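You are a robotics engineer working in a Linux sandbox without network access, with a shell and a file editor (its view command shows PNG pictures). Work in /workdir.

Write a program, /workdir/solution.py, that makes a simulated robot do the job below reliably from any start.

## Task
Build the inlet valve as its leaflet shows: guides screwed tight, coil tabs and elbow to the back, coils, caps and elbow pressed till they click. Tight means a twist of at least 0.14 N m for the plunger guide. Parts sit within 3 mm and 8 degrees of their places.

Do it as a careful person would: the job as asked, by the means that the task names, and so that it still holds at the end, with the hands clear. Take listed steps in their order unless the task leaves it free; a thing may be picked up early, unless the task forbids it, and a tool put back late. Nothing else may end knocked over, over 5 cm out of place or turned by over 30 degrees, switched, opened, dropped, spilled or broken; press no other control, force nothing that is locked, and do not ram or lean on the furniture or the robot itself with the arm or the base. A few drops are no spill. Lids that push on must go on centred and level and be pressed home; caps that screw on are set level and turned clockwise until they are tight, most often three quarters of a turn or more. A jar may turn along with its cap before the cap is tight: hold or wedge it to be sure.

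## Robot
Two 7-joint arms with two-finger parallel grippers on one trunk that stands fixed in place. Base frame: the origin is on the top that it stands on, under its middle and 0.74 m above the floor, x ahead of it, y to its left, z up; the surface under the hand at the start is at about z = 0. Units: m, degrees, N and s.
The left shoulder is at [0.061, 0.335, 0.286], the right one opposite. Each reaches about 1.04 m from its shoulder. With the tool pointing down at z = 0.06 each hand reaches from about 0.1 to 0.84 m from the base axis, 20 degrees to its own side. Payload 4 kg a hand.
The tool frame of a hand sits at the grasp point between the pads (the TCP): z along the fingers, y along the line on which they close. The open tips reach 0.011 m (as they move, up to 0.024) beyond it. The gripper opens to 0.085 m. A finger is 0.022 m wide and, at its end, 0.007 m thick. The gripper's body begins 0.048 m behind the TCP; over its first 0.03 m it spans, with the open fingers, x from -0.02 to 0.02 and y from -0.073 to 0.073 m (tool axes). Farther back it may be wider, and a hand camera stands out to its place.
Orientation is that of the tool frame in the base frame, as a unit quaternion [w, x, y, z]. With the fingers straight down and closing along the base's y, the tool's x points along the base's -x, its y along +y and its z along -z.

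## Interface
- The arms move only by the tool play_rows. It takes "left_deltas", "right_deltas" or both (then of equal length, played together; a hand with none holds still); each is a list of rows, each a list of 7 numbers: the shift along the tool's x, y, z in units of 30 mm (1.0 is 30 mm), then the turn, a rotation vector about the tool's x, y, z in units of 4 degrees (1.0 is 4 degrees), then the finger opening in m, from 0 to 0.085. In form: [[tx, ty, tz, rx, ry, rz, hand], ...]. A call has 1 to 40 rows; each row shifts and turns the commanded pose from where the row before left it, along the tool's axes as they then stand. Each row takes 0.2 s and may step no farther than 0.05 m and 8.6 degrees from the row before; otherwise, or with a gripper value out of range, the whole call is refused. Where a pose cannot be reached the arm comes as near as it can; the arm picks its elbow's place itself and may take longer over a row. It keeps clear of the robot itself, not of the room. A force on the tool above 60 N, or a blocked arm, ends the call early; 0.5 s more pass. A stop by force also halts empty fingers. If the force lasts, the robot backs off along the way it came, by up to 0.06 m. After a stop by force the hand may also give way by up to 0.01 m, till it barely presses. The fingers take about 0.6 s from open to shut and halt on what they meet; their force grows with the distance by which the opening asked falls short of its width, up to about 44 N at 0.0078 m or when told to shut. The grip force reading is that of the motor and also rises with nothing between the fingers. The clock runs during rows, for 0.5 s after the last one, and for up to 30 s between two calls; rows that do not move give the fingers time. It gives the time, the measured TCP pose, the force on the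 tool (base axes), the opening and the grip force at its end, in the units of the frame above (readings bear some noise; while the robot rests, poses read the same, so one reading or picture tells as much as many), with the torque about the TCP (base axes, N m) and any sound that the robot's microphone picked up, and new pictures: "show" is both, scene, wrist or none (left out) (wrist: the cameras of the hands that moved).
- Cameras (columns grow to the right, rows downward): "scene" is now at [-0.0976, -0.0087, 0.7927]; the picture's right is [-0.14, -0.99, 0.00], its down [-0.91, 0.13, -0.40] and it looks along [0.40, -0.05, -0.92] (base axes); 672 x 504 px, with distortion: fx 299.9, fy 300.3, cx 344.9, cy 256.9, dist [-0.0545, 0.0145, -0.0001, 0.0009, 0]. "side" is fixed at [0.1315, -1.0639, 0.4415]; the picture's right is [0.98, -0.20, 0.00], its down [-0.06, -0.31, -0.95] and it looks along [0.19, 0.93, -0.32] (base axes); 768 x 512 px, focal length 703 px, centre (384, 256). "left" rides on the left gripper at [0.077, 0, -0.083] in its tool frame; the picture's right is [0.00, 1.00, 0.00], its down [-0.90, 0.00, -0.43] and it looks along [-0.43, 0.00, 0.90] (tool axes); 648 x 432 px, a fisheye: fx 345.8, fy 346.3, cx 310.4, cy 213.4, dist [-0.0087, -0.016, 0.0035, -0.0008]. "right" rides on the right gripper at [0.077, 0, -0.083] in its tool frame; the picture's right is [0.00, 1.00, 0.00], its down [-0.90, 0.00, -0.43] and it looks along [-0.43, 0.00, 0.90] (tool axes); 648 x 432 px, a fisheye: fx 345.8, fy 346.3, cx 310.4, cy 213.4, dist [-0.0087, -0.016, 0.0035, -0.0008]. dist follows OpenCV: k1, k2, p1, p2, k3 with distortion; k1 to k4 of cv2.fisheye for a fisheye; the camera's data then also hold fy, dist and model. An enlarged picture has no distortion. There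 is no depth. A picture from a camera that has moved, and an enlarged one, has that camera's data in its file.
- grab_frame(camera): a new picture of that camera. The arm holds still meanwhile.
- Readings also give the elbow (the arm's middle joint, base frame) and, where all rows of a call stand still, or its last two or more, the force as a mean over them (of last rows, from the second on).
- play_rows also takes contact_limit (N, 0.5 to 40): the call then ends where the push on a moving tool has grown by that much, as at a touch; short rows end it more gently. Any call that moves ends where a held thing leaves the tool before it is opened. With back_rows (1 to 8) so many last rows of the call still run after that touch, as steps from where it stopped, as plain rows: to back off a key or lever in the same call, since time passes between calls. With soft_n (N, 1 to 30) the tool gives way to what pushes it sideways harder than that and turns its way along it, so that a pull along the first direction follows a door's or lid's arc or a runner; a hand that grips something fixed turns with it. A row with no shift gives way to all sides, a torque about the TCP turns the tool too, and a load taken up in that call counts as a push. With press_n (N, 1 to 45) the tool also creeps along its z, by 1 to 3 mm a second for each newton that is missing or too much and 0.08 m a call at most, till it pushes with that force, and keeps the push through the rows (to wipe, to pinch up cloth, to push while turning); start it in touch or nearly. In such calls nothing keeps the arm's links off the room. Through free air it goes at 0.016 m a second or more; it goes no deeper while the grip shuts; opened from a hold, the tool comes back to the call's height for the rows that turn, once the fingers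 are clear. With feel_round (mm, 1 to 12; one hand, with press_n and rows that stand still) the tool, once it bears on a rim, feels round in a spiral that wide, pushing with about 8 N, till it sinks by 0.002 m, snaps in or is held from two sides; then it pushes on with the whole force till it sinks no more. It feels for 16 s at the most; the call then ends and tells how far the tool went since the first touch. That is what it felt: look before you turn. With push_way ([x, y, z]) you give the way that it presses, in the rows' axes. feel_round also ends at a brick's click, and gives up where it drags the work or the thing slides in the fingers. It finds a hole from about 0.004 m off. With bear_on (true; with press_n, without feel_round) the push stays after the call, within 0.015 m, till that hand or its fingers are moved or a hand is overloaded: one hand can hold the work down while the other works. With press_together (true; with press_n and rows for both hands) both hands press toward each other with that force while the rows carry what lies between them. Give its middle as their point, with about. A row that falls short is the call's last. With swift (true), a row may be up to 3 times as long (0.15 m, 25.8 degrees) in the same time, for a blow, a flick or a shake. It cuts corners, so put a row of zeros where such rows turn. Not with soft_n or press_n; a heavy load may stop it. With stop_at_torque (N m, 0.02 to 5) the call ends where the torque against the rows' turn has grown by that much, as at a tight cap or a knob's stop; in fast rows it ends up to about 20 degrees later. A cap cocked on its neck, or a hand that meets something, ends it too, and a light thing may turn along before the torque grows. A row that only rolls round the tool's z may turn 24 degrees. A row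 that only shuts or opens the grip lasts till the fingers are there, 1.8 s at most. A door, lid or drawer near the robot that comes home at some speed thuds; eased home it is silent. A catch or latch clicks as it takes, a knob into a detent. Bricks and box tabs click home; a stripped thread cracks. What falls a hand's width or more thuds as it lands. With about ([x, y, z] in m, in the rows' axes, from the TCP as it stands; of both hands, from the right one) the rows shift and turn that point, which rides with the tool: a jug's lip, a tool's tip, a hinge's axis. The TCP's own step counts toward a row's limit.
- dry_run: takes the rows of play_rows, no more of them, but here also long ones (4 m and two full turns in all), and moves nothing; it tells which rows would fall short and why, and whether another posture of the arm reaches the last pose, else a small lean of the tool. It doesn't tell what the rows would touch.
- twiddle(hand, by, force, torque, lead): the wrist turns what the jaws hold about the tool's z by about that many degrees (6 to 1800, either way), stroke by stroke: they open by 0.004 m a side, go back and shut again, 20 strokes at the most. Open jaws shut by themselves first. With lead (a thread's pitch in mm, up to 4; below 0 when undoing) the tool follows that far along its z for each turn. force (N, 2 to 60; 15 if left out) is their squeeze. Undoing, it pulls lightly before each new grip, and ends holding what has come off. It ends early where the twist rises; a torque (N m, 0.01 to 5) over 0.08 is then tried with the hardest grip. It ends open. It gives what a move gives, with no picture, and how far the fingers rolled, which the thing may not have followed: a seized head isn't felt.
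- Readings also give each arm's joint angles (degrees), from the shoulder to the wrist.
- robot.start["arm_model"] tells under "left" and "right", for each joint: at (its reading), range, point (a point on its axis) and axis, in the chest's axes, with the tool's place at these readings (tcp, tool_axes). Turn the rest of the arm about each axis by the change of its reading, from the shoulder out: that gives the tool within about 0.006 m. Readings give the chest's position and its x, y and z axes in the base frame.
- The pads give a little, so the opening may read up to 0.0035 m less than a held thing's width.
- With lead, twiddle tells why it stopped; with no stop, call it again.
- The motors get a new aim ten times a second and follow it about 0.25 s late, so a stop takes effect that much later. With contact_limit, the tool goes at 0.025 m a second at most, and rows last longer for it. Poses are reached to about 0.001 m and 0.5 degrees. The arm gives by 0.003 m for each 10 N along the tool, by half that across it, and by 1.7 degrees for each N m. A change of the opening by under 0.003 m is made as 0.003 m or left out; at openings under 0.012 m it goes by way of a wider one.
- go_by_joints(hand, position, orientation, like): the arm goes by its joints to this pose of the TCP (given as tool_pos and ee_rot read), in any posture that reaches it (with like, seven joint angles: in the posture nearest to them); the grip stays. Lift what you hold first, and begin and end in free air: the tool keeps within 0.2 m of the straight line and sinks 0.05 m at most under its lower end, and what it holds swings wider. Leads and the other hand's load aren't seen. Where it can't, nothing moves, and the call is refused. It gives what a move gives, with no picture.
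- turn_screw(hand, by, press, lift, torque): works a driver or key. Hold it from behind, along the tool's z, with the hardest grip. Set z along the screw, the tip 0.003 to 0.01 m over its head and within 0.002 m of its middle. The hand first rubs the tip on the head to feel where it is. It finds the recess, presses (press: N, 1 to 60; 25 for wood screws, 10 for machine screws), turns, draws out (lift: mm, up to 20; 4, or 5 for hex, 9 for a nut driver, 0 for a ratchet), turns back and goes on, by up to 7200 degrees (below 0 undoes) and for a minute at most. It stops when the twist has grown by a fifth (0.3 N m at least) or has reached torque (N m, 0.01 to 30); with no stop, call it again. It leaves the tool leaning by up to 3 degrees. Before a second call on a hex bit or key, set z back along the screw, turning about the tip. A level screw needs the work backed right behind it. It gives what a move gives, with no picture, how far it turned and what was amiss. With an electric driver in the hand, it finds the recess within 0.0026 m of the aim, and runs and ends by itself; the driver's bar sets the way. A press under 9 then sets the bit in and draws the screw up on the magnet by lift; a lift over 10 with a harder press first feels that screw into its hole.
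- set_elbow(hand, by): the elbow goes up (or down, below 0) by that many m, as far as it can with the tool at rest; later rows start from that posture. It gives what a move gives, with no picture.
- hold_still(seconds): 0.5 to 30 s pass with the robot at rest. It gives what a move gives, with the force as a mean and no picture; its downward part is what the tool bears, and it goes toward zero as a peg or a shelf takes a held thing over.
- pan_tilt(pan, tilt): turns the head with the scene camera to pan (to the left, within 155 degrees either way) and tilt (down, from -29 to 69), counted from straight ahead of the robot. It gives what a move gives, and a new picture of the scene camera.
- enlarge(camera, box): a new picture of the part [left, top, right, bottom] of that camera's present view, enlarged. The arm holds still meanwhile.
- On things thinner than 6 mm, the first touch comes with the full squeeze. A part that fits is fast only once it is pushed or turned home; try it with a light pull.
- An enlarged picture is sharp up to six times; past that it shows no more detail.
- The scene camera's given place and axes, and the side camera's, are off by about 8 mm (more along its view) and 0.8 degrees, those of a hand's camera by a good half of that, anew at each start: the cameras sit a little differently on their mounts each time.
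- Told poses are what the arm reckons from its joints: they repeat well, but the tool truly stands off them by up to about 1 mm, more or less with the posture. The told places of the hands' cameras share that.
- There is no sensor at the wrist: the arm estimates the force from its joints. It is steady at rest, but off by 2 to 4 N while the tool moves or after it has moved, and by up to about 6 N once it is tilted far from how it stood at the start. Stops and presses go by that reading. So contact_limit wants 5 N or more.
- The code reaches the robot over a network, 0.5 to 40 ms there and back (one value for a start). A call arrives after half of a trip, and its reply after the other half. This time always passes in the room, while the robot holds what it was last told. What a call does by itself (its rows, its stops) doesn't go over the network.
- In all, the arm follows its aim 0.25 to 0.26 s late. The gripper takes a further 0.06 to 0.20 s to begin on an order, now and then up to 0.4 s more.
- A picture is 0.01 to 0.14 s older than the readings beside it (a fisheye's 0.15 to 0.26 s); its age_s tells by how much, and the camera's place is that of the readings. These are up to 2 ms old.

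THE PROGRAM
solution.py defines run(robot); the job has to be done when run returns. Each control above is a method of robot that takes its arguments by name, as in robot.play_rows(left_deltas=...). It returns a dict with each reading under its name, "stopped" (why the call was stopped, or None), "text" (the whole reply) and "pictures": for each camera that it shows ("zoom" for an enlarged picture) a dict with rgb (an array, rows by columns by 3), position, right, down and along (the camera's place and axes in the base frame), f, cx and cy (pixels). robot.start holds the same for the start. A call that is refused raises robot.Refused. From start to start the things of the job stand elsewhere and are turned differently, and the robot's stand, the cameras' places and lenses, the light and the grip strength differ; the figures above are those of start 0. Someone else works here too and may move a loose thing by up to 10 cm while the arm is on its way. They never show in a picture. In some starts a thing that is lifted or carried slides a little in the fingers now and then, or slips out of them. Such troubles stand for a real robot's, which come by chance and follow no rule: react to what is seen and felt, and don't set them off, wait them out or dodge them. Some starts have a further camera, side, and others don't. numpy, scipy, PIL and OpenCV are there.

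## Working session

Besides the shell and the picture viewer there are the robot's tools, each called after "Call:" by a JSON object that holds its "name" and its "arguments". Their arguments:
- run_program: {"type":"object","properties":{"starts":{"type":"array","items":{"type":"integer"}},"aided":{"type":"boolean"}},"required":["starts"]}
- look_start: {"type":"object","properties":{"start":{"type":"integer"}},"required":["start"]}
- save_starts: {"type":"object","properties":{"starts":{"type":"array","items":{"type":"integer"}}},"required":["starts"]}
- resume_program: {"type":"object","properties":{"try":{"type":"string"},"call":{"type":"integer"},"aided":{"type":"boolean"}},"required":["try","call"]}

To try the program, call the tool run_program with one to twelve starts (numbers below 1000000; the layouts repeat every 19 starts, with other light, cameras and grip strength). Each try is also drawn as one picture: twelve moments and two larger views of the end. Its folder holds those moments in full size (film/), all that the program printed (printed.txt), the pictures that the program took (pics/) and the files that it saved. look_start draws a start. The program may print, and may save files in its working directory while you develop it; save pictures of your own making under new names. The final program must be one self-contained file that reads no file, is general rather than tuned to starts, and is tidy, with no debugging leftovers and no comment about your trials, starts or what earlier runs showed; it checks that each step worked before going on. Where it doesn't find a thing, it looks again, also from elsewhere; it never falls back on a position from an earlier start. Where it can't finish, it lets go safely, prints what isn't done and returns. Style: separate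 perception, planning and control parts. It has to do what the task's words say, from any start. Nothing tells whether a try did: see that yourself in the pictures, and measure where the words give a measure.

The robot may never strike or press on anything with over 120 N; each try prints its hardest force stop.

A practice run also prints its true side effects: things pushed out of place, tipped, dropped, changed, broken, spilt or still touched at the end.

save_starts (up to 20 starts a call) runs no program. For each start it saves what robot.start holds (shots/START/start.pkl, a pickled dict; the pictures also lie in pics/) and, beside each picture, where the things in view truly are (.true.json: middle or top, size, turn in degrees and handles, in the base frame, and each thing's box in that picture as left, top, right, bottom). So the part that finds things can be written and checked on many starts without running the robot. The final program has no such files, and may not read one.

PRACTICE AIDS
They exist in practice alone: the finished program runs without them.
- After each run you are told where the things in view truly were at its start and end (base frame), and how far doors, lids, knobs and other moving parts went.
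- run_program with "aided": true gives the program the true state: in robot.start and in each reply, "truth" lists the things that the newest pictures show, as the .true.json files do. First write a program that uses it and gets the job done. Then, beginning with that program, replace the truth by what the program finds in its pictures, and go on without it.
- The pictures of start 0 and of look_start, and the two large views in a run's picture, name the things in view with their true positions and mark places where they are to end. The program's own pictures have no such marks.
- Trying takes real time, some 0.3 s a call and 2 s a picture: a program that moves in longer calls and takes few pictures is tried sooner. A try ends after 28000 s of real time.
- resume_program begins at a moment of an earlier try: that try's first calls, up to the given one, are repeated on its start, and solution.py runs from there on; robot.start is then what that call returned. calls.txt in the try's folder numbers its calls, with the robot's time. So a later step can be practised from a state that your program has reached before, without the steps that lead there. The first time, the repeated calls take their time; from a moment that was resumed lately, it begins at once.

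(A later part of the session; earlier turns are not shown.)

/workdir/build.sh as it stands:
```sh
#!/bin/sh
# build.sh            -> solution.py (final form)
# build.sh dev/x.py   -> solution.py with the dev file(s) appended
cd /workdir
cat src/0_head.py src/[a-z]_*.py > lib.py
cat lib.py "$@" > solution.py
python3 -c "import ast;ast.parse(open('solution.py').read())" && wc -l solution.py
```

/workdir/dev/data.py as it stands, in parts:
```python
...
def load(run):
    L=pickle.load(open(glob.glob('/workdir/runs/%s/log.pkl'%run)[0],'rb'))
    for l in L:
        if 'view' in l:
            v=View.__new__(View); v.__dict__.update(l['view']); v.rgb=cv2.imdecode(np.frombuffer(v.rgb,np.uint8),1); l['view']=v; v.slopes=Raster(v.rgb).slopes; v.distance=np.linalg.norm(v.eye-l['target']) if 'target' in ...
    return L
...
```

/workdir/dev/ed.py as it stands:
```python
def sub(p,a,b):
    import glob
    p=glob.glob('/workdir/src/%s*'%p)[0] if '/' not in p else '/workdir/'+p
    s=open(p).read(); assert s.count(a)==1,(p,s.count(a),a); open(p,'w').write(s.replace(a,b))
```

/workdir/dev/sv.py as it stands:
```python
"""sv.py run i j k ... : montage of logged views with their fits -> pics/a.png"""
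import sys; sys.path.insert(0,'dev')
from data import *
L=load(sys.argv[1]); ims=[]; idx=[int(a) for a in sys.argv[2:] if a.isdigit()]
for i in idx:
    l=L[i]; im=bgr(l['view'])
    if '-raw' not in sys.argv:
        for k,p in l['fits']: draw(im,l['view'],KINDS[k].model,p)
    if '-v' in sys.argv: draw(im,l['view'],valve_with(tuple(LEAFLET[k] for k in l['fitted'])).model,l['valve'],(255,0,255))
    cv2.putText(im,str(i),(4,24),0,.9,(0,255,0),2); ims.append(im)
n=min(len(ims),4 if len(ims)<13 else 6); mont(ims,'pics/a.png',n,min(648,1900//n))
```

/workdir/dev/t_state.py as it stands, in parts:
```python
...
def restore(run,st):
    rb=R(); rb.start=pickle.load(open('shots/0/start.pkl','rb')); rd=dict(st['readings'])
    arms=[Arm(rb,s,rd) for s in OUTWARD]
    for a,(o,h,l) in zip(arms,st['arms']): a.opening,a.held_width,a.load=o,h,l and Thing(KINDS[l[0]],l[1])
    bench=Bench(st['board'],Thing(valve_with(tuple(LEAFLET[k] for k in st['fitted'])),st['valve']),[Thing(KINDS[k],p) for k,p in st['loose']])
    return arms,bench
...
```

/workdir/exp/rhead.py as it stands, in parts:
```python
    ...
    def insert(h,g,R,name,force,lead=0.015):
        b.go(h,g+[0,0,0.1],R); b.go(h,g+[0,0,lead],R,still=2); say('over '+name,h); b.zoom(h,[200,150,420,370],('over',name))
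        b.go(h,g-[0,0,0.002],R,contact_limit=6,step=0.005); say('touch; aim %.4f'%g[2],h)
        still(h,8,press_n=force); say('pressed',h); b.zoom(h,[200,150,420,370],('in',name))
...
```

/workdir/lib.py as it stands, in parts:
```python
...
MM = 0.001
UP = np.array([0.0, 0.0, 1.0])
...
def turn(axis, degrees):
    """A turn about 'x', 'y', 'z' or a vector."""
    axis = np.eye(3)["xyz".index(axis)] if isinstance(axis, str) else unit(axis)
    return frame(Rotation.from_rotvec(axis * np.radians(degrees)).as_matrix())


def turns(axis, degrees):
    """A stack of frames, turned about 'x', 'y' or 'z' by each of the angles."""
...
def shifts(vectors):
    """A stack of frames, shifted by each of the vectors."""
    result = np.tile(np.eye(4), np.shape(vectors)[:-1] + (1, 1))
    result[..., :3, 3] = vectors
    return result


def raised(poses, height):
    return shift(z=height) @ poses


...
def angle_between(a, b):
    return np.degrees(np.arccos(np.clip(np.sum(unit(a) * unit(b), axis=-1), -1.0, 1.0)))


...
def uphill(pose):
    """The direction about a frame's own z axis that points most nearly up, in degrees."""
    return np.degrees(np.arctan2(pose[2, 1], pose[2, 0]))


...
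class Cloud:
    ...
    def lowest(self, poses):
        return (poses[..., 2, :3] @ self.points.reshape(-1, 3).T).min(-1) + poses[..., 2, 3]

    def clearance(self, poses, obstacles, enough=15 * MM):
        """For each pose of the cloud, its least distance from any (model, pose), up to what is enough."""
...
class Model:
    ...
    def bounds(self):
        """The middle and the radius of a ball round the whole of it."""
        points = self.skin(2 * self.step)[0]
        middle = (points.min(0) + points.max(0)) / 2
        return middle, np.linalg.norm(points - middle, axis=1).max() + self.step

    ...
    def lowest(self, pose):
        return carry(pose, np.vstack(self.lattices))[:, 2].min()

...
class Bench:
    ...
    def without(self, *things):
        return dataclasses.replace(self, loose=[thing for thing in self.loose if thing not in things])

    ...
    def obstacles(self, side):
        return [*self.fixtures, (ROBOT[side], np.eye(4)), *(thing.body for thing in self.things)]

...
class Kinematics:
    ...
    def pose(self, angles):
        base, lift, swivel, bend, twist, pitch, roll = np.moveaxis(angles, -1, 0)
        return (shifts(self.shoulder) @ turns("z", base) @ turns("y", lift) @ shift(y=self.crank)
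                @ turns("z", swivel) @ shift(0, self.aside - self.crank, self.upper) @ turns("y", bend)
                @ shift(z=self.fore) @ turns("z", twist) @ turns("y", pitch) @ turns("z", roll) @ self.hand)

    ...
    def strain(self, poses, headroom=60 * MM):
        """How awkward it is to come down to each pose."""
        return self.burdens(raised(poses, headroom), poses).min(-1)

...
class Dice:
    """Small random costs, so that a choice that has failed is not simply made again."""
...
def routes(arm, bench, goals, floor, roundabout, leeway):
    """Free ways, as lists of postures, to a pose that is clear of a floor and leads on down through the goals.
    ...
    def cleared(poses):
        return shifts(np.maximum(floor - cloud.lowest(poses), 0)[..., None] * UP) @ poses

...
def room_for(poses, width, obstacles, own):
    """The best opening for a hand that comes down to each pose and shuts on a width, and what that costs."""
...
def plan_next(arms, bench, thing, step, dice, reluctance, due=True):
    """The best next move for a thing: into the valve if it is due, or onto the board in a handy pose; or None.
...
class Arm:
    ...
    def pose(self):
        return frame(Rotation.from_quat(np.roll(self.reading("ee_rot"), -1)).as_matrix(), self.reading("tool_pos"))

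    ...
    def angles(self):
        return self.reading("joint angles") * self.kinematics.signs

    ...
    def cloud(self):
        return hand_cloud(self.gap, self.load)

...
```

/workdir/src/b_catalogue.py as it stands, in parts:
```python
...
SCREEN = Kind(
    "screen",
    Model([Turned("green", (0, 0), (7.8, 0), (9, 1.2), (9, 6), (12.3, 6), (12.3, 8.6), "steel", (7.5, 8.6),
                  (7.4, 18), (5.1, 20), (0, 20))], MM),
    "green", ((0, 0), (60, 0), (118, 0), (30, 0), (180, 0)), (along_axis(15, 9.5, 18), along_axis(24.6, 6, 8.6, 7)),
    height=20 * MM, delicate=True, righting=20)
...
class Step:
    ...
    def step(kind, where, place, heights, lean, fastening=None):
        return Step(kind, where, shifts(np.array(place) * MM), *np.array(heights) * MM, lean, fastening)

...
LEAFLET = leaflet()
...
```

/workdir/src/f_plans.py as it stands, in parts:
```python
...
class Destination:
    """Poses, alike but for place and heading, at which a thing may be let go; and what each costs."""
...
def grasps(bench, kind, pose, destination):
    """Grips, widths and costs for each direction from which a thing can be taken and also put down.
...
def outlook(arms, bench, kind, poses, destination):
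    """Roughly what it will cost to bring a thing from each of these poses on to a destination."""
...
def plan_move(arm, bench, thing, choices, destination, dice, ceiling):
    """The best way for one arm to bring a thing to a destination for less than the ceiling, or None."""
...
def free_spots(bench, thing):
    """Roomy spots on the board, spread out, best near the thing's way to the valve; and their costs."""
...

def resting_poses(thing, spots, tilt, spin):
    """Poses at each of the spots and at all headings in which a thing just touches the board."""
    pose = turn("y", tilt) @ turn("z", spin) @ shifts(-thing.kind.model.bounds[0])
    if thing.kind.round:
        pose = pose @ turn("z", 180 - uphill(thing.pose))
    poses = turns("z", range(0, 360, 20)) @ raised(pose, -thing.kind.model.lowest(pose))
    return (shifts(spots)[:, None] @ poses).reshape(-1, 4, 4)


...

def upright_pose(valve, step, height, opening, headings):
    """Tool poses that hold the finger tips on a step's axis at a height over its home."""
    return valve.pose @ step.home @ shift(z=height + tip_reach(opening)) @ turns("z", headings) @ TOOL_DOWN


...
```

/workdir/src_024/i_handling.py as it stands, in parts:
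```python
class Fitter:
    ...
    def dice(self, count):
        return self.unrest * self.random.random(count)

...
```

```bash
cd /workdir; sed -n '195,212p' runs/035_start167/log.txt | cut -c1-210; echo; sed -n '182,198p' runs/035_start150/log.txt | cut -c1-210; echo;  sed -n '384,445p' runs/035_start162/log.txt | cut -c1-210
```

```text
 902.6   81   grip 29.1 -> 28.9 g 0.0 F [ 0.1 -1.5  0.2] Tz -0.01 dT 0.08
 919.5   82 study v[102, 103] guide@[359.6 157.2  24.8] tilt 106 hd -43 sup 0.58 sh 0.44
 919.5   83 plan right final False lean 31/75 open 29.1/29.1 cost 5.3 goal [360.5 158.1  11. ] grip [-20.3   0.2  44.9] TRUE [361. 158.  25.] tilt 106 yaw -170.0
 922.5   83   grip 29.1 -> 29.3 g 0.1 F [ 0.2 -1.5 -0.7] Tz 0.07 dT 0.01
 935.9   83   hoverfit v[104] [ 0.4 -0.8  0. ] 0.62 was 0.58
 941.0   83   #519 r play_rows {'contact_limit': 7} [344.7 169.6  39.6] F [-0.5 -3.   0. ] Tz 0.45 w 28.9 g 0.0   
 941.0   83   lower [-0.4 -0.1  0.6  0.1  0.4 -0.3]
 942.1   83   grip 4.1 -> 13.3 g 38.8 F [-0.4 -3.   0. ] Tz 0.44 dT 0.01
 943.2   83   #521 r play_rows {} [344.6 169.1  82.6] F [-1.8 -2.9  0.1] Tz 0.24 w 3.9 g 0.1 STOP stopped in row 4 (right hand): the held thing left the tool; the comma  
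 943.2   83 !!! SETBACK the guide did not come up call 521
 946.3   83   grip 29.1 -> 29.3 g 0.1 F [-1.7 -3.2 -0.3] Tz 0.34 dT 0.00
 947.2   83 === DO guide (blue seat) attempt 1 call 524 MB 432
 981.6   87 study v[107, 108] guide@[347.3 161.   24.8] tilt 106 hd -45 sup 0.58 sh 0.46
 981.6   87 stock wanting {}
 992.1   89 study v[109, 110] guide@[347.3 161.3  24.8] tilt 106 hd -45 sup 0.57 sh 0.43
 992.1   89 plan right final False lean 31/75 open 29.1/29.1 cost 5.0 goal [360.5 158.1  11. ] grip [-20.3   0.3  44.9] TRUE [349. 162.  25.] tilt 106 yaw -172.0
 995.2   89   grip 29.1 -> 29.3 g 0.0 F [-0.4 -1.8  0.2] Tz -0.13 dT 0.01
1003.8   89   hoverfit v[111] [ 0.3 -0.7  0. ] 0.68 was 0.57

 738.7   57 study v[71, 72] guide@[ 281.4 -267.    24.9] tilt 106 hd 150 sup 0.61 sh 0.33
 738.7   58 plan right final False lean 31/75 open 29.1/29.1 cost 4.9 goal [442.2 199.2  11. ] grip [-20.3  -0.2  44.9] TRUE [ 282. -266.   25.] tilt 106 yaw -83.0
 741.7   58   grip 29.1 -> 29.6 g 0.1 F [-0.3  0.   1.5] Tz 0.3 dT 0.01
 744.7   58   hoverfit v[73] [0.2 0.4 0. ] 0.64 was 0.61
 750.5   58   #412 r play_rows {'contact_limit': 7} [ 299.5 -277.9   39.6] F [0.5 0.6 1.6] Tz 0.26 w 29.6 g 0.0   
 750.5   58   lower [ 0.6  0.2  0.3  0.1 -0.1 -0. ]
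 751.8   58   grip 4.1 -> 13.3 g 42.8 F [0.  1.  1.1] Tz 0.32 dT -0.06
 753.2   58   #414 r play_rows {} [ 299.2 -277.8   81.9] F [-0.4  2.  -0.1] Tz 0.24 w 3.3 g 0.0 STOP stopped in row 4 (right hand): the held thing left the tool; the comma  
 753.2   58 !!! SETBACK the guide did not come up call 414
 756.2   58   grip 29.1 -> 29.2 g 0.0 F [ 0.1  0.5 -1.5] Tz 0.13 dT 0.01
 757.1   58 === DO guide (blue seat) attempt 1 call 417 MB 421
 774.7   63 study v[76, 77] guide@[ 291.9 -291.    24.9] tilt 106 hd 150 sup 0.62 sh 0.40
 774.7   63 stock wanting {}
 781.7   64 study v[78, 79] guide@[ 291.7 -291.5   24.9] tilt 106 hd 150 sup 0.46 sh 0.38
 781.7   65 plan right final False lean 31/75 open 29.1/29.1 cost 5.4 goal [402.1 139.3  11. ] grip [-20.3   0.1  44.9] TRUE [ 292. -290.   25.] tilt 106 yaw -107.0
 784.5   65   grip 29.1 -> 29.2 g 0.0 F [-0.8 -2.3  0.7] Tz 0.13 dT 0.02
 789.5   65   hoverfit v[80] [-0.7  0.8  0. ] 0.61 was 0.46

1690.4  119   misfit [0.1 0.5] [ 0.1 -0.6]
1690.4  119 === DO screen (red inlet) attempt 0 call 925 MB 429
1713.5  120 study v[144, 145] screen@[ 348.9 -256.2   21. ] tilt 0 hd -0 sup 0.57 sh 0.40
1713.5  121 plan left final True lean 0/0 open 31.0/31.0 cost 1.3 goal [239.1 104.7  45.2] grip [ 0.   0.  34.7] TRUE [ 349. -256.   21.] tilt 0 yaw 146.0
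1716.1  121   grip 31.0 -> 30.8 g 0.0 F [-0.4 -0.6  0.4] Tz -0.07 dT -0.01
1719.1  121   hoverfit v[146] [-0.8  1.  -0. ] 0.8 was 0.57
1724.1  121   #943 l play_rows {'contact_limit': 7} [ 348.4 -254.7   45.8] F [-0.9  0.2  0.3] Tz -0.03 w 30.8 g 0.0   
1724.1  121   lower [-0.3  0.5 -0.1 -0.2  0.1  0.2]
1726.0  121   grip 9.5 -> 15.2 g 30.5 F [-0.9  0.2  0.3] Tz -0.01 dT -0.02
1737.0  121   #952 l play_rows {} [238.9 104.8  97.7] F [ 0.   1.1 -0.3] Tz -0.11 w 8.4 g 0.1 STOP stopped in row 3 (left hand): the held thing left the tool; the comman  
1737.0  121 !!! SETBACK the left arm does not reach its goal call 952
1739.7  121   grip 31.0 -> 31.6 g 0.1 F [-0.5 -0.9 -0.6] Tz -0.3 dT 0.01
1740.6  121 === DO screen (red inlet) attempt 1 call 955 MB 429
1747.9  122   valve v[147] [-0.9  0.   0.2  0. ] 0.56
1747.9  122   valve v[148] [-0.8 -0.5 -0.   0.2] 0.65
1747.9  124   seated v[147, 148] None TRUE [104.  51.  10.] tilt 117 yaw 14.0
1756.9  125 study v[149, 150] screen@[310.  320.8  21. ] tilt 0 hd 0 sup 0.62 sh 0.41
1756.9  126 plan right final True lean 0/0 open 31.0/31.0 cost 2.5 goal [238.2 104.4  45.3] grip [ 0.   0.  34.7] TRUE [310. 321.  21.] tilt 0 yaw -92.0
1763.8  126   grip 31.0 -> 30.8 g 0.1 F [-0.7 -1.5 -1.2] Tz 0.18 dT 0.01
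1776.0  126   hoverfit v[151] [-1.4  1.3 -0. ] 0.77 was 0.62
1781.0  126   #979 r play_rows {'contact_limit': 7} [308.4 322.9  45.1] F [ 1.5 -0.7 -1. ] Tz 0.24 w 30.8 g 0.0   
1781.0  126   lower [-0.1  0.8  0.6  0.1 -0.2  0.1]
1782.3  126   grip 9.5 -> 15.6 g 30.1 F [ 0.9 -1.  -0.7] Tz 0.24 dT 0.00
1791.0  126   load v[152] [-0.9  1.4 -0.6] 0 0.63 true-it [ 0.3 -1.8  0.6] tilt 0/0
1791.0  126   valve v[152] [ 0.1  2.2 -0.8  0.4] 0.72
1796.7  126   #991 r play_rows {'contact_limit': 7} [237.8 104.6  82.6] F [ 0.7  0.  -1.3] Tz 0.13 w 15.6 g 30.1 STOP stopped in row 10 (right hand): the force on the tool changed by as mu  
1796.7  126   lower [-0.2 -0.2 -5.6  0.1 -0.2 -0.1]
1807.7  126   #992 r play_rows {'press_n': 9, 'feel_round': 3} [237.4 103.4  78.9] F [0.3 1.4 0.6] Tz 0.19 w 15.6 g 30.1 STOP stopped in row 4 (right hand): it sank and bears again, or is held fro  
1807.7  127   valve v[153] [ 0.3 -0.1 -0.3 -0. ] 0.73
1807.7  127   load v[153] [ 0. -0.  0.] 0 0.71 true-it [ 0.4 -1.3  0.4] tilt 1/1
1807.7  127   engaged True [0.8 1.3] [0.9 0. ]
1809.4  127   grip 31.0 -> 31.2 g 0.0 F [0.1 1.3 0.2] Tz 0.21 dT -0.02
1818.2  128   valve v[154] [ 0.2  0.9  0.9 -0. ] 0.54
1818.2  128   valve v[155] [ 0.6 -0.4  0.4 -0.1] 0.53
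1818.2  128   seated v[154, 155] screen@[238.9 106.   55. ] tilt 1 hd 1 sup 0.60 sh 0.52 TRUE [238. 104.  55.] tilt 1 yaw -91.0
1818.2  128   misfit [0.3 0.1] [1. 0.]
1818.2  128 === DO screen (blue inlet) attempt 0 call 1000 MB 429
1837.5  132 study v[158, 159] screen@[103.8  52.3  10.3] tilt 116 hd 150 sup 0.34 sh 0.29
1837.5  132 stock wanting {'screen': 1, 'diaphragm': -1}
1877.0  137 study v[168, 169] screen@[103.6  50.6  10.2] tilt 118 hd 150 sup 0.58 sh 0.38
1877.0  137 stock wanting {'diaphragm': -1}
1883.4  137 study v[170, 171] screen@[103.   49.9  10.2] tilt 117 hd 150 sup 0.44 sh 0.37
1883.4  140 plan None None
1883.4  140 !!! SETBACK there is no way to take the screen call 1043
1888.5  140 === DO screen (blue inlet) attempt 1 call 1044 MB 429
1892.8  141 study v[172, 173] screen@[103.4  50.4  10.2] tilt 118 hd 150 sup 0.49 sh 0.31
1892.8  143 plan None None
1892.8  143 !!! SETBACK there is no way to take the screen call 1048
1896.8  143 === DO screen (blue inlet) attempt 2 call 1049 MB 429
1903.4  144 study v[174, 175] screen@[103.4  50.6  10.2] tilt 118 hd 150 sup 0.58 sh 0.37
1903.4  146 plan left final False lean 18/47 open 31.1/40.6 cost 18.3 goal [ 359.9 -121.3   18.5] grip [-22.8   4.9   7.3] TRUE [104.  51.  10.] tilt 117 yaw 14.0
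1907.1  146   grip 31.1 -> 31.6 g 0.1 F [-0.4  2.3 -1.6] Tz -0.2 dT -0.03
1910.4  146   hoverfit v[176] [-0.3  0.5  0. ] 0.66 was 0.58
1915.6  146   #1062 l play_rows {'contact_limit': 7} [112.8  51.3  32.4] F [-0.5  0.5  0.6] Tz -0.03 w 31.6 g 0.1   
1915.6  146   lower [-0.4  0.3 -0.8 -0.2  0.2  0.4]
1916.7  146   grip 19.1 -> 24.4 g 26.7 F [-0.3  0.5  0.9] Tz -0.04 dT 0.01
1928.4  146   load v[177] [-0.3 -0.  -0.2] 0 0.74 true-it [ 0.3 -0.3 -0.2] tilt 60/59
1933.4  146   #1075 l play_rows {'contact_limit': 7} [ 364.6 -115.    42.3] F [-0.2 -1.4  0.8] Tz -0.11 w 24.4 g 26.6   
1933.4  146   lower [ 0.4  0.2 -0.4  0.2  0.2  0.4]
1934.8  146   grip 40.6 -> 40.4 g 0.0 F [-0.2 -1.5  0.8] Tz -0.12 dT 0.01
1955.1  147 study v[178, 179] screen@[ 359.6 -115.3   21. ] tilt 0 hd 0 sup 0.49 sh 0.31
1955.1  147 plan left final True lean 0/0 open 31.0/31.0 cost 1.6 goal [239.5  38.5  44.9] grip [ 0.   0.  34.7] TRUE [ 360. -116.   21.] tilt 0 yaw 66.0
```

```bash
cd /workdir; sed -n '236,246p' runs/035_start153/log.txt | cut -c1-210; cat > /tmp/t.py <<'EOF'
import sys; sys.path.insert(0,'dev')
from t_state import *
st=[s for s in pickle.load(open('runs/035_start153/states.pkl','rb')) if 'no way to its' in s['m']][0]
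arms,bench=restore(None,st); side,goal=st['goal']; arm=arms[1]; K=arm.kinematics
w=K.way
def way(a,b,c):
    r=w(a,b,c); print(np.round(r)); print('  pos',K.pose(np.array(r))[:,:3,3].round(2).tolist()); return r
K.way=way
print(arm.angles.round()); print(next(routes(arm,bench,[goal],.135,True,.003),None))
EOF
python3 /tmp/t.py | head -70
```

```text
1032.0   85 plan right final False lean 60/45 open 29.1/29.1 cost 6.0 goal [ 260.6 -248.6   11. ] grip [-16.9  -0.6  50.8] TRUE [ 278. -172.   25.] tilt 106 yaw -133.0
1036.8   85   grip 29.1 -> 28.8 g 0.1 F [ 2.  -1.9  1.5] Tz -0.06 dT -0.01
1053.5   85   hoverfit v[98] [-0.5  1.4  0. ] 0.65 was 0.48
1057.6   85   #589 r play_rows {'contact_limit': 7} [ 280.5 -195.7   36. ] F [0.6 0.2 0.3] Tz -0.06 w 28.8 g 0.1   
1057.6   85   lower [ 0.1  0.7 -0.7 -0.   0.  -0.2]
1058.9   85   grip 4.1 -> 13.3 g 47.6 F [0.6 0.1 0.5] Tz -0.06 dT 0.00
1080.3   85   load v[99] [-1.7 -0.9 -1.2] 0 0.75 true-it [ 0.6  1.4 -0.4] tilt 1/0
1087.7   86   #610 r play_rows {'contact_limit': 7} [ 274.7 -237.7   60.3] F [ 2.4 -0.4  0.6] Tz -0.18 w 13.3 g 47.5   
1087.7   86   lower [-0.5 -0.2 -0.4  0.2 -0.  -0.5]
1088.8   86   grip 29.1 -> 28.8 g 0.0 F [ 2.4 -0.4  0.8] Tz -0.19 dT 0.01
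1096.4   90 study v[100, 101] guide@[ 260.2 -248.2   40. ] tilt 0 hd -134 sup 0.51 sh 0.36
[48. 42.  4. 61. -0. 99.  6.]
[[  63.   23.    0.   98.  -26.   66.    6.]
 [  63.    8.    0.  130.  -51.   34.    5.]
 [  40.   -1.    0.  147.  -76.    1.    5.]
 [   3.    3.    0.  150. -102.  -31.    5.]
 [ -28.   37.   -0.  138. -127.  -64.    5.]]
  pos [[0.36, -0.02, 0.23], [0.34, -0.07, 0.21], [0.33, -0.11, 0.19], [0.31, -0.16, 0.17], [0.28, -0.2, 0.16]]
[[ 49.  30.   0.  88.  -0.  73.   6.]
 [ 47.  21.   0. 111.   0.  48.   5.]]
  pos [[0.34, -0.01, 0.2], [0.32, -0.05, 0.16]]
[[  52.    7.    0.  136.  -32.   20.    5.]
 [  32.    1.    0.  151.  -64.   -8.    5.]
 [  -4.    7.    0.  153.  -95.  -36.    5.]
 [ -28.   37.   -0.  138. -127.  -64.    5.]]
  pos [[0.32, -0.09, 0.17], [0.31, -0.13, 0.17], [0.3, -0.16, 0.17], [0.28, -0.2, 0.16]]
[[56. 36.  0. 76. -0. 78.  6.]
 [61. 33.  0. 90.  0. 57.  5.]]
  pos [[0.33, 0.07, 0.2], [0.3, 0.1, 0.16]]
[[  63.   17.    0.  121.  -32.   27.    5.]
 [  43.    8.    0.  142.  -64.   -3.    5.]
 [   6.    9.    0.  149.  -95.  -33.    5.]
 [ -28.   37.   -0.  138. -127.  -64.    5.]]
  pos [[0.32, 0.02, 0.17], [0.32, -0.06, 0.17], [0.31, -0.13, 0.17], [0.28, -0.2, 0.16]]
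[[ 36.  28.   0.  92.  -0.  72.   6.]
 [ 22.  17.   0. 118.   0.  45.   5.]]
  pos [[0.39, -0.09, 0.2], [0.38, -0.2, 0.16]]
[[  33.    4.    0.  140.  -32.   18.    5.]
 [  18.   -1.    0.  154.  -64.   -9.    5.]
 [ -12.    6.    0.  155.  -95.  -36.    5.]
 [ -28.   37.   -0.  138. -127.  -64.    5.]]
  pos [[0.35, -0.2, 0.17], [0.33, -0.19, 0.17], [0.3, -0.19, 0.17], [0.28, -0.2, 0.16]]
[[53. 46.  0. 64.  0. 70.  5.]]
  pos [[0.42, 0.15, 0.16]]
[[  58.   27.    0.  105.  -32.   37.    5.]
 [  44.   13.    0.  134.  -64.    3.    5.]
 [  10.   10.    0.  145.  -95.  -30.    5.]
 [ -28.   37.   -0.  138. -127.  -64.    5.]]
  pos [[0.41, 0.05, 0.17], [0.38, -0.04, 0.17], [0.34, -0.12, 0.17], [0.28, -0.2, 0.16]]
[[ 45.  15.   0.  87. -22.  72.   6.]
 [ 31.  -7.   0. 109. -43.  45.   5.]
 [  5. -20.   0. 120. -64.  18.   5.]]
  pos [[0.46, -0.08, 0.34], [0.51, -0.23, 0.44], [0.51, -0.38, 0.53]]
[[  -1.  -25.    0.  140.  -85.   -9.    5.]
 [ -14.  -17.    0.  148. -106.  -37.    5.]
 [ -28.   37.   -0.  138. -127.  -64.    5.]]
  pos [[0.45, -0.29, 0.41], [0.37, -0.22, 0.28], [0.28, -0.2, 0.16]]
None
```

```bash
cd /workdir; cat > /tmp/e.py <<'EOF'
import sys,re; sys.path.insert(0,'/workdir/dev')
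from ed import sub
sub('e_', '''        return [*angles, last]
''', '''        angles[:, 3] = np.minimum(angles[:, 3], max(138, first[3], last[3]))
        return [*angles, last]
''')
sub('e_', '''cleared(poses) lifts it where needed.
''', '''cleared(poses) lifts it where needed.
        The tool swings wider where the elbow would have to fold too far.
''')
sub('f_planning', '''        if (angles[:, 3].max() < max(140, first[3], way[-1][3]) + 1
                and cloud.clearance(poses, [thing.body for thing in bench.things]).min() > 12 * MM
''', '''        if (cloud.clearance(poses, [thing.body for thing in bench.things]).min() > 12 * MM
''')
EOF
python3 /tmp/e.py; sh build.sh dev/rec.py; python3 dev/t_state.py 035_start153 2>&1 | cut -c1-260 | head -24; cat dev/t_route.py
```

```text
2633 solution.py
035_start153 403 right [48. 42.  4. 61. -0. 99.  6.] [0.3617 0.0337 0.2455] goal [ 0.2799 -0.1964  0.0782] [[ -28.   53.   -0.  137.   60.   55.  171.]
 [ -28.   53.   -0.  137. -120.  -55.   -9.]] [  inf 0.938]
  floor 0.135 [[ -28.   37.   -0.  138.   53.   64. -175.]
 [ -28.   37.   -0.  138. -127.  -64.    5.]]
  -> [[  63.   23.    0.   98.  -26.   66.    6.]
 [  63.    8.    0.  130.  -51.   34.    5.]
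 [  40.   -1.    0.  138.  -76.    1.    5.]
 [   3.    3.    0.  138. -102.  -31.    5.]
 [ -28.   37.   -0.  138. -127.  -64.    5.]]
  floor 0.22 [[ -28.   21.   -0.  134.   47.   76. -159.]
 [ -28.   21.   -0.  134. -133.  -76.   21.]]
  -> [[  63.   19.    0.  100.  -27.   64.    9.]
 [  61.   -2.    0.  133.  -53.   29.   12.]
 [  33.  -13.    0.  138.  -80.   -6.   15.]
 [  -6.  -14.    0.  138. -106.  -41.   18.]
 [ -28.   21.   -0.  134. -133.  -76.   21.]]
035_start153 450 right [33. 25.  3. 90. 21. 70. 73.] [0.3585 0.0171 0.2462] goal [ 0.2806 -0.1963  0.0768] [[ -30.   57.   -0.  133.   57.   60.  170.]
 [ -30.   57.   -0.  133. -123.  -60.  -10.]] [   inf 0.9677]
  floor 0.135 [[ -30.   43.   -0.  135.   52.   67. -178.]
 [ -30.   43.   -0.  135. -128.  -67.    2.]]
  -> [[  52.    8.    0.  119.  -16.   36.   55.]
 [  41.   -1.    0.  138.  -53.    1.   37.]
 [   2.    4.    0.  138.  -91.  -33.   19.]
 [ -30.   43.   -0.  135. -128.  -67.    2.]]
import sys; sys.path.insert(0,'dev')
from data import *
class R: pass
rb=R(); rb.start=pickle.load(open('shots/0/start.pkl','rb')); rd=dict(rb.start)
from collections import Counter
for side in OUTWARD:
  arm=Arm(rb,side,rd); K=arm.kinematics
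  bench=Bench(shift(.341,0)); bench.valve=Thing(valve_with(tuple(LEAFLET[:7])),shift(.271,0,.011))
  rng=np.random.default_rng(0); P=[]
  while len(P)<300:
    p=shift(rng.uniform(.1,.47),rng.uniform(-.3,.4)*OUTWARD[side],rng.uniform(.06,.12))@turn('z',rng.uniform(0,360))@turn('y',rng.uniform(0,70))@turn('z',rng.choice([0,180]))@TOOL_DOWN
    if K.strain(p)<1.5 and arm.cloud.clearance(p[None],bench.obstacles(side))[0]>.003: P.append(p)
  t=time.time(); fails=0; lens=[]; used=[]; big=[]
  for a,b in zip(P,P[1:]):
    for floor in (0.075, 0.1, 0.135, 0.18, 0.22):
        a=raised(a,max(0,floor-arm.cloud.lowest(a)))
        rd[side+'_tool_pos']=a[:3,3]; rd[side+'_ee_rot']=np.roll(Rotation.from_matrix(a[:3,:3]).as_quat(),1); q=K.postures(a); q=q[K.awkwardness(q).argmin()]; rd[side+'_joint angles']=q*K.signs
        w=next(routes(arm,bench,[b],floor,floor>.12,.003),None)
        if w: lens.append(len(w)); used.append(floor); big.append(np.abs(np.diff([q,*w],axis=0)).max()); 
        if w and not np.isfinite(K.awkwardness(np.array(w))).all(): print('awk',np.array(w).round()[~np.isfinite(K.awkwardness(np.array(w)))][0])
        if w: break
    else: fails+=1; print('fail',a[:3,3],b[:3,3],q.round(),K.postures(b).round())
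  print(fails,np.percentile(lens,(50,90,100)),np.percentile(big,(50,90,100)),Counter(used).most_common(),(time.time()-t)/300)
```

```bash
cd /workdir; cat > /tmp/t.py <<'EOF'
import sys; sys.path.insert(0,'dev')
from t_state import *
st=[s for s in pickle.load(open('runs/035_start162/states.pkl','rb')) if 'no way to take' in s['m']][0]
arms,bench=restore(None,st)
K=SCREEN; step=[s for s in LEAFLET if s.kind is K][1]
th=[t for t in bench.loose if t.kind is K][0]
pm=lib.plan_move
def pm2(arm,bench,thing,choices,dest,dice,ceiling):
    r=pm(arm,bench,thing,choices,dest,dice,ceiling)
    g,w,c=choices; s=arm.kinematics.strain(thing.pose@g); ok=np.isfinite(s)
    e=np.array([room_for((thing.pose@gi)[None],wi,bench.obstacles(arm.side),[(K.model,thing.pose)])[1][0] for gi,wi in zip(g[ok],w[ok])])
    print(arm.side,'dest tilt',angle_between(dest.goals[0][:3,2],UP).round(),'n',len(c),'ok',ok.sum(),'room ok',np.isfinite(e).sum(),(c[ok]+s[ok]+e)[np.isfinite(e)].round(1),'dest cost',dest.costs.min().round(1),r and r.cost)
    return r
lib.plan_move=pm2
pl=plan_next(arms,bench,th,step,Dice(),2)
print(th.middle, th.pose[:3,2])
EOF
python3 /tmp/t.py; python3 dev/sv.py 035_start162 170 171 176 177
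```

```text
left dest tilt 0.0 n 1 ok 1 room ok 0 [] dest cost 0.0 None
right dest tilt 0.0 n 1 ok 1 room ok 0 [] dest cost 0.0 None
left dest tilt 20.0 n 10 ok 10 room ok 0 [] dest cost 3.3 None
right dest tilt 20.0 n 10 ok 10 room ok 0 [] dest cost 3.3 None
left dest tilt 60.0 n 89 ok 79 room ok 0 [] dest cost 4.2 None
right dest tilt 60.0 n 89 ok 81 room ok 0 [] dest cost 4.2 None
[0.103  0.0499 0.0102] [ 0.7326 -0.5026 -0.4591]
```

View /workdir/pics/a.png

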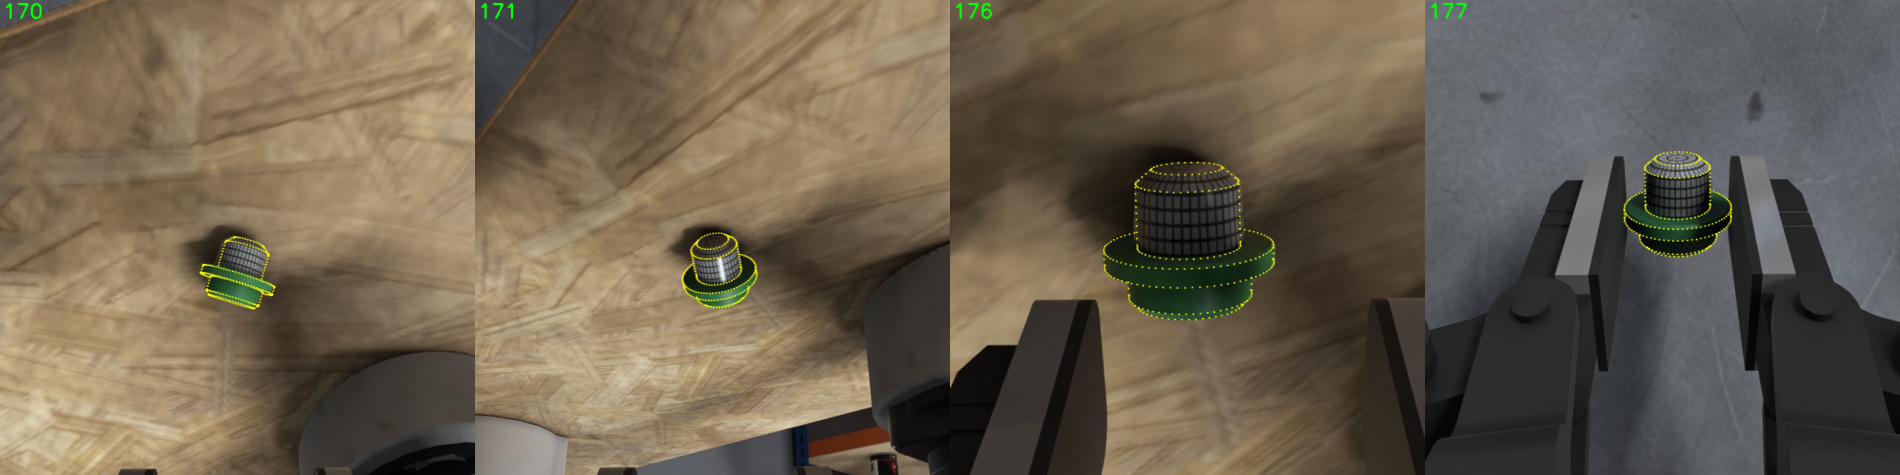

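```bash
cd /workdir; python3 dev/t_route.py 2>&1 | tail -12
```

```text
0 [3. 6. 8.] [34.9404 39.5116 56.227 ] [(0.075, 162), (0.135, 91), (0.1, 46)] 0.018007530371348064
0 [3. 6. 9.] [34.6296 39.4497 59.3565] [(0.075, 173), (0.135, 78), (0.1, 48)] 0.018003961245218914
```

```bash
cd /workdir; cat > /tmp/e.py <<'EOF'
s=open('/workdir/src/f_plans.py').read()
a=s.index('def resting_poses('); b=s.index('def upright_pose(')
s=s[:a]+'''def resting_poses(kind, spots, tilt, spin):
    """Poses at each of the spots and at all headings in which a thing just touches the board."""
    pose = turn("y", tilt) @ turn("z", spin) @ shifts(-kind.model.bounds[0])
    poses = turns("z", range(0, 360, 20)) @ raised(pose, -kind.model.lowest(pose))
    return (shifts(spots)[:, None] @ poses).reshape(-1, 4, 4)


def stations(thing):
    """The (tilt, spin, cost) of each rest in which a thing may be put down on its way, the handiest first."""
    kind, own_spin = thing.kind, 180 - uphill(thing.pose)
    found = [(*kind.rests[0], kind.unsteady), (*kind.rests[1], 0)]
    if thing.tilt > 170 and not kind.reversible:
        found.append((*kind.rests[2], 5))
    if thing.tilt > 5 and not (kind.round and abs(thing.tilt - kind.rests[1][0]) < 10):
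        found.append((thing.tilt, own_spin, 3))
    return [(tilt, own_spin if kind.round else spin, cost) for tilt, spin, cost in found]


def destinations(arms, bench, thing, step, reluctance):
    """A thing's home, and then its stations on the board, each with the cost of going on to an earlier one."""
    kind = thing.kind
    homes = bench.valve.pose @ step.home @ turns("z", range(0, 360, 15) if kind.round else [0])
    found = [Destination(homes, np.zeros(len(homes)), step.lean, True)]
    yield found[0]
    spots, spot_costs = free_spots(bench, thing)
    for tilt, spin, cost in stations(thing):
        settled = resting_poses(kind, spots, tilt, spin)
        onward = np.min([outlook(arms, bench, kind, settled, later) for later in found], axis=0)
        costs = np.repeat(spot_costs, len(settled) // len(spots)) + reluctance + cost + onward
        released = resting_poses(kind, spots, tilt or min(kind.righting, thing.tilt), spin)
        found.append(Destination(released, costs, 73, False))
        yield found[-1]


def plan_next(arms, bench, thing, step, dice, reluctance, due=True):
    """The best next move for a thing: into the valve if it is due, or onto the board in a handy pose; or None.

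    dice(count) gives small random costs, and reluctance is what a further move is taken to cost.
    """
    kind, bench, best = thing.kind, bench.without(thing), None
    readings = [thing, dataclasses.replace(thing, pose=thing.pose @ kind.flip)] if kind.reversible else [thing]
    for rank, destination in enumerate(destinations(arms, bench, thing, step, reluctance), 1):
        for reading in readings if due or not destination.final else ():
            choices = grasps(bench, kind, reading.pose, destination)
            for arm in sorted(arms, key=lambda arm: arm.parked) if len(choices[0]) else ():
                best = plan_move(arm, bench, reading, choices, destination, dice, best.cost if best else np.inf) or best
        if best and best.cost < reluctance * rank + 1.5:
            break
    return best


'''+s[b:]
open('/workdir/src/f_plans.py','w').write(s)
EOF
python3 /tmp/e.py; sh build.sh dev/rec.py; python3 /tmp/t.py; (python3 dev/t_chain.py 1 > /tmp/c1.txt 2>&1; python3 dev/t_chain.py 3 > /tmp/c3.txt 2>&1) & python3 dev/t_chain.py 2 > /tmp/c2.txt 2>&1;  python3 dev/t_chain.py 4 > /tmp/c4.txt 2>&1; wait; cat /tmp/c1.txt; grep -hE "NONE|LOOP|Error" /tmp/c[234].txt
```

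```text
2642 solution.py
left dest tilt 0.0 n 1 ok 1 room ok 0 [] dest cost 0.0 None
right dest tilt 0.0 n 1 ok 1 room ok 0 [] dest cost 0.0 None
left dest tilt 20.0 n 10 ok 10 room ok 0 [] dest cost 3.3 None
right dest tilt 20.0 n 10 ok 10 room ok 0 [] dest cost 3.3 None
left dest tilt 60.0 n 89 ok 79 room ok 0 [] dest cost 4.2 None
right dest tilt 60.0 n 89 ok 81 room ok 0 [] dest cost 4.2 None
left dest tilt 117.0 n 198 ok 91 room ok 0 [] dest cost 14.3 None
right dest tilt 117.0 n 198 ok 99 room ok 2 [15.5 15.5] dest cost 14.3 31.77576484091541
[0.103  0.0499 0.0102] [ 0.7326 -0.5026 -0.4591]
elbow (90,90) at 0.31 0.22 0.012: l30/60 c4 t0 >  3s
elbow (90,-90) at 0.46 -0.18 0.012: l10/10 c7 t90 > l60/30 c3 t0 >  3s
elbow (90,180) at 0.14 0.09 0.001: r0/0 c12 t90 > r55/35 c4 t0 >  4s
elbow (180,0) at 0.25 0.12 0.012: r30/60 c11 t90 > l55/35 c4 t0 >  4s
elbow (35,0) at 0.29 -0.30 0.011: l15/20 c3 t0 >  1s
diaphragm (108,0) at 0.20 -0.21 0.011: l3/70 c10 t35 > r0/0 c3 t0 >  3s
diaphragm (47,0) at 0.23 -0.07 0.024: NONE [(133, 'screen')] valve 4 6s
diaphragm (180,0) at 0.47 0.08 0.011: r40/40 c32 t180 > l40/32 c20 t108 > r13/60 c10 t35 > r0/0 c3 t0 >  10s
diaphragm (75,0) at 0.23 -0.28 0.011: l0/75 c5 t0 >  1s
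plunger (90,0) at 0.31 -0.31 0.011: l140/50 c8 t0 >  3s
guide (106,0) at 0.40 0.01 0.011: l4/4 c6 t106 > r31/75 c6 t0 > r0/0 c0 t0 >  4s
guide (0,0) at 0.14 -0.05 0.000: l0/0 c0 t0 >  0s
red coil (90,75) at 0.15 0.02 0.000: r45/60 c9 t90 > r50/40 c5 t0 > r0/0 c1 t0 >  6s
red coil (90,-75) at 0.41 -0.26 0.011: l40/65 c10 t90 > l40/50 c5 t0 > l0/0 c0 t0 >  4s
red coil (90,105) at 0.43 0.17 0.011: r35/40 c8 t90 > r40/50 c5 t0 > l0/0 c0 t0 >  3s
red coil (90,-135) at 0.23 -0.38 0.011: l5/40 c10 t90 > r40/50 c5 t0 > r0/0 c0 t0 >  4s
red coil (180,0) at 0.38 0.15 0.011: l50/40 c7 t90 > r40/50 c4 t0 > r0/0 c1 t0 >  2s
screen (60,0) at 0.21 0.02 0.011: r10/50 c4 t0 >  2s
screen (118,0) at 0.47 -0.29 0.011: l18/40 c10 t60 > r60/0 c2 t0 >  4s
screen (180,0) at 0.44 -0.11 0.011: l20/42 c25 t118 > l3/55 c10 t60 > r60/0 c3 t0 >  7s
red cap (90,0) at 0.14 0.04 0.000: l25/65 c4 t0 > r0/0 c0 t0 >  1s
red cap (180,0) at 0.42 0.18 0.011: r50/40 c7 t90 > r50/40 c4 t0 > r0/0 c0 t0 >  2s
elbow (90,-90) at 0.36 -0.03 0.012: NONE [(-6, 'blue coil')] valve 1 4s
elbow (35,0) at 0.47 -0.19 0.011: NONE [(6, 'blue cap')] valve 123 2s
diaphragm (47,0) at 0.47 -0.16 0.011: NONE [(5, 'blue cap')] valve 118 6s
```

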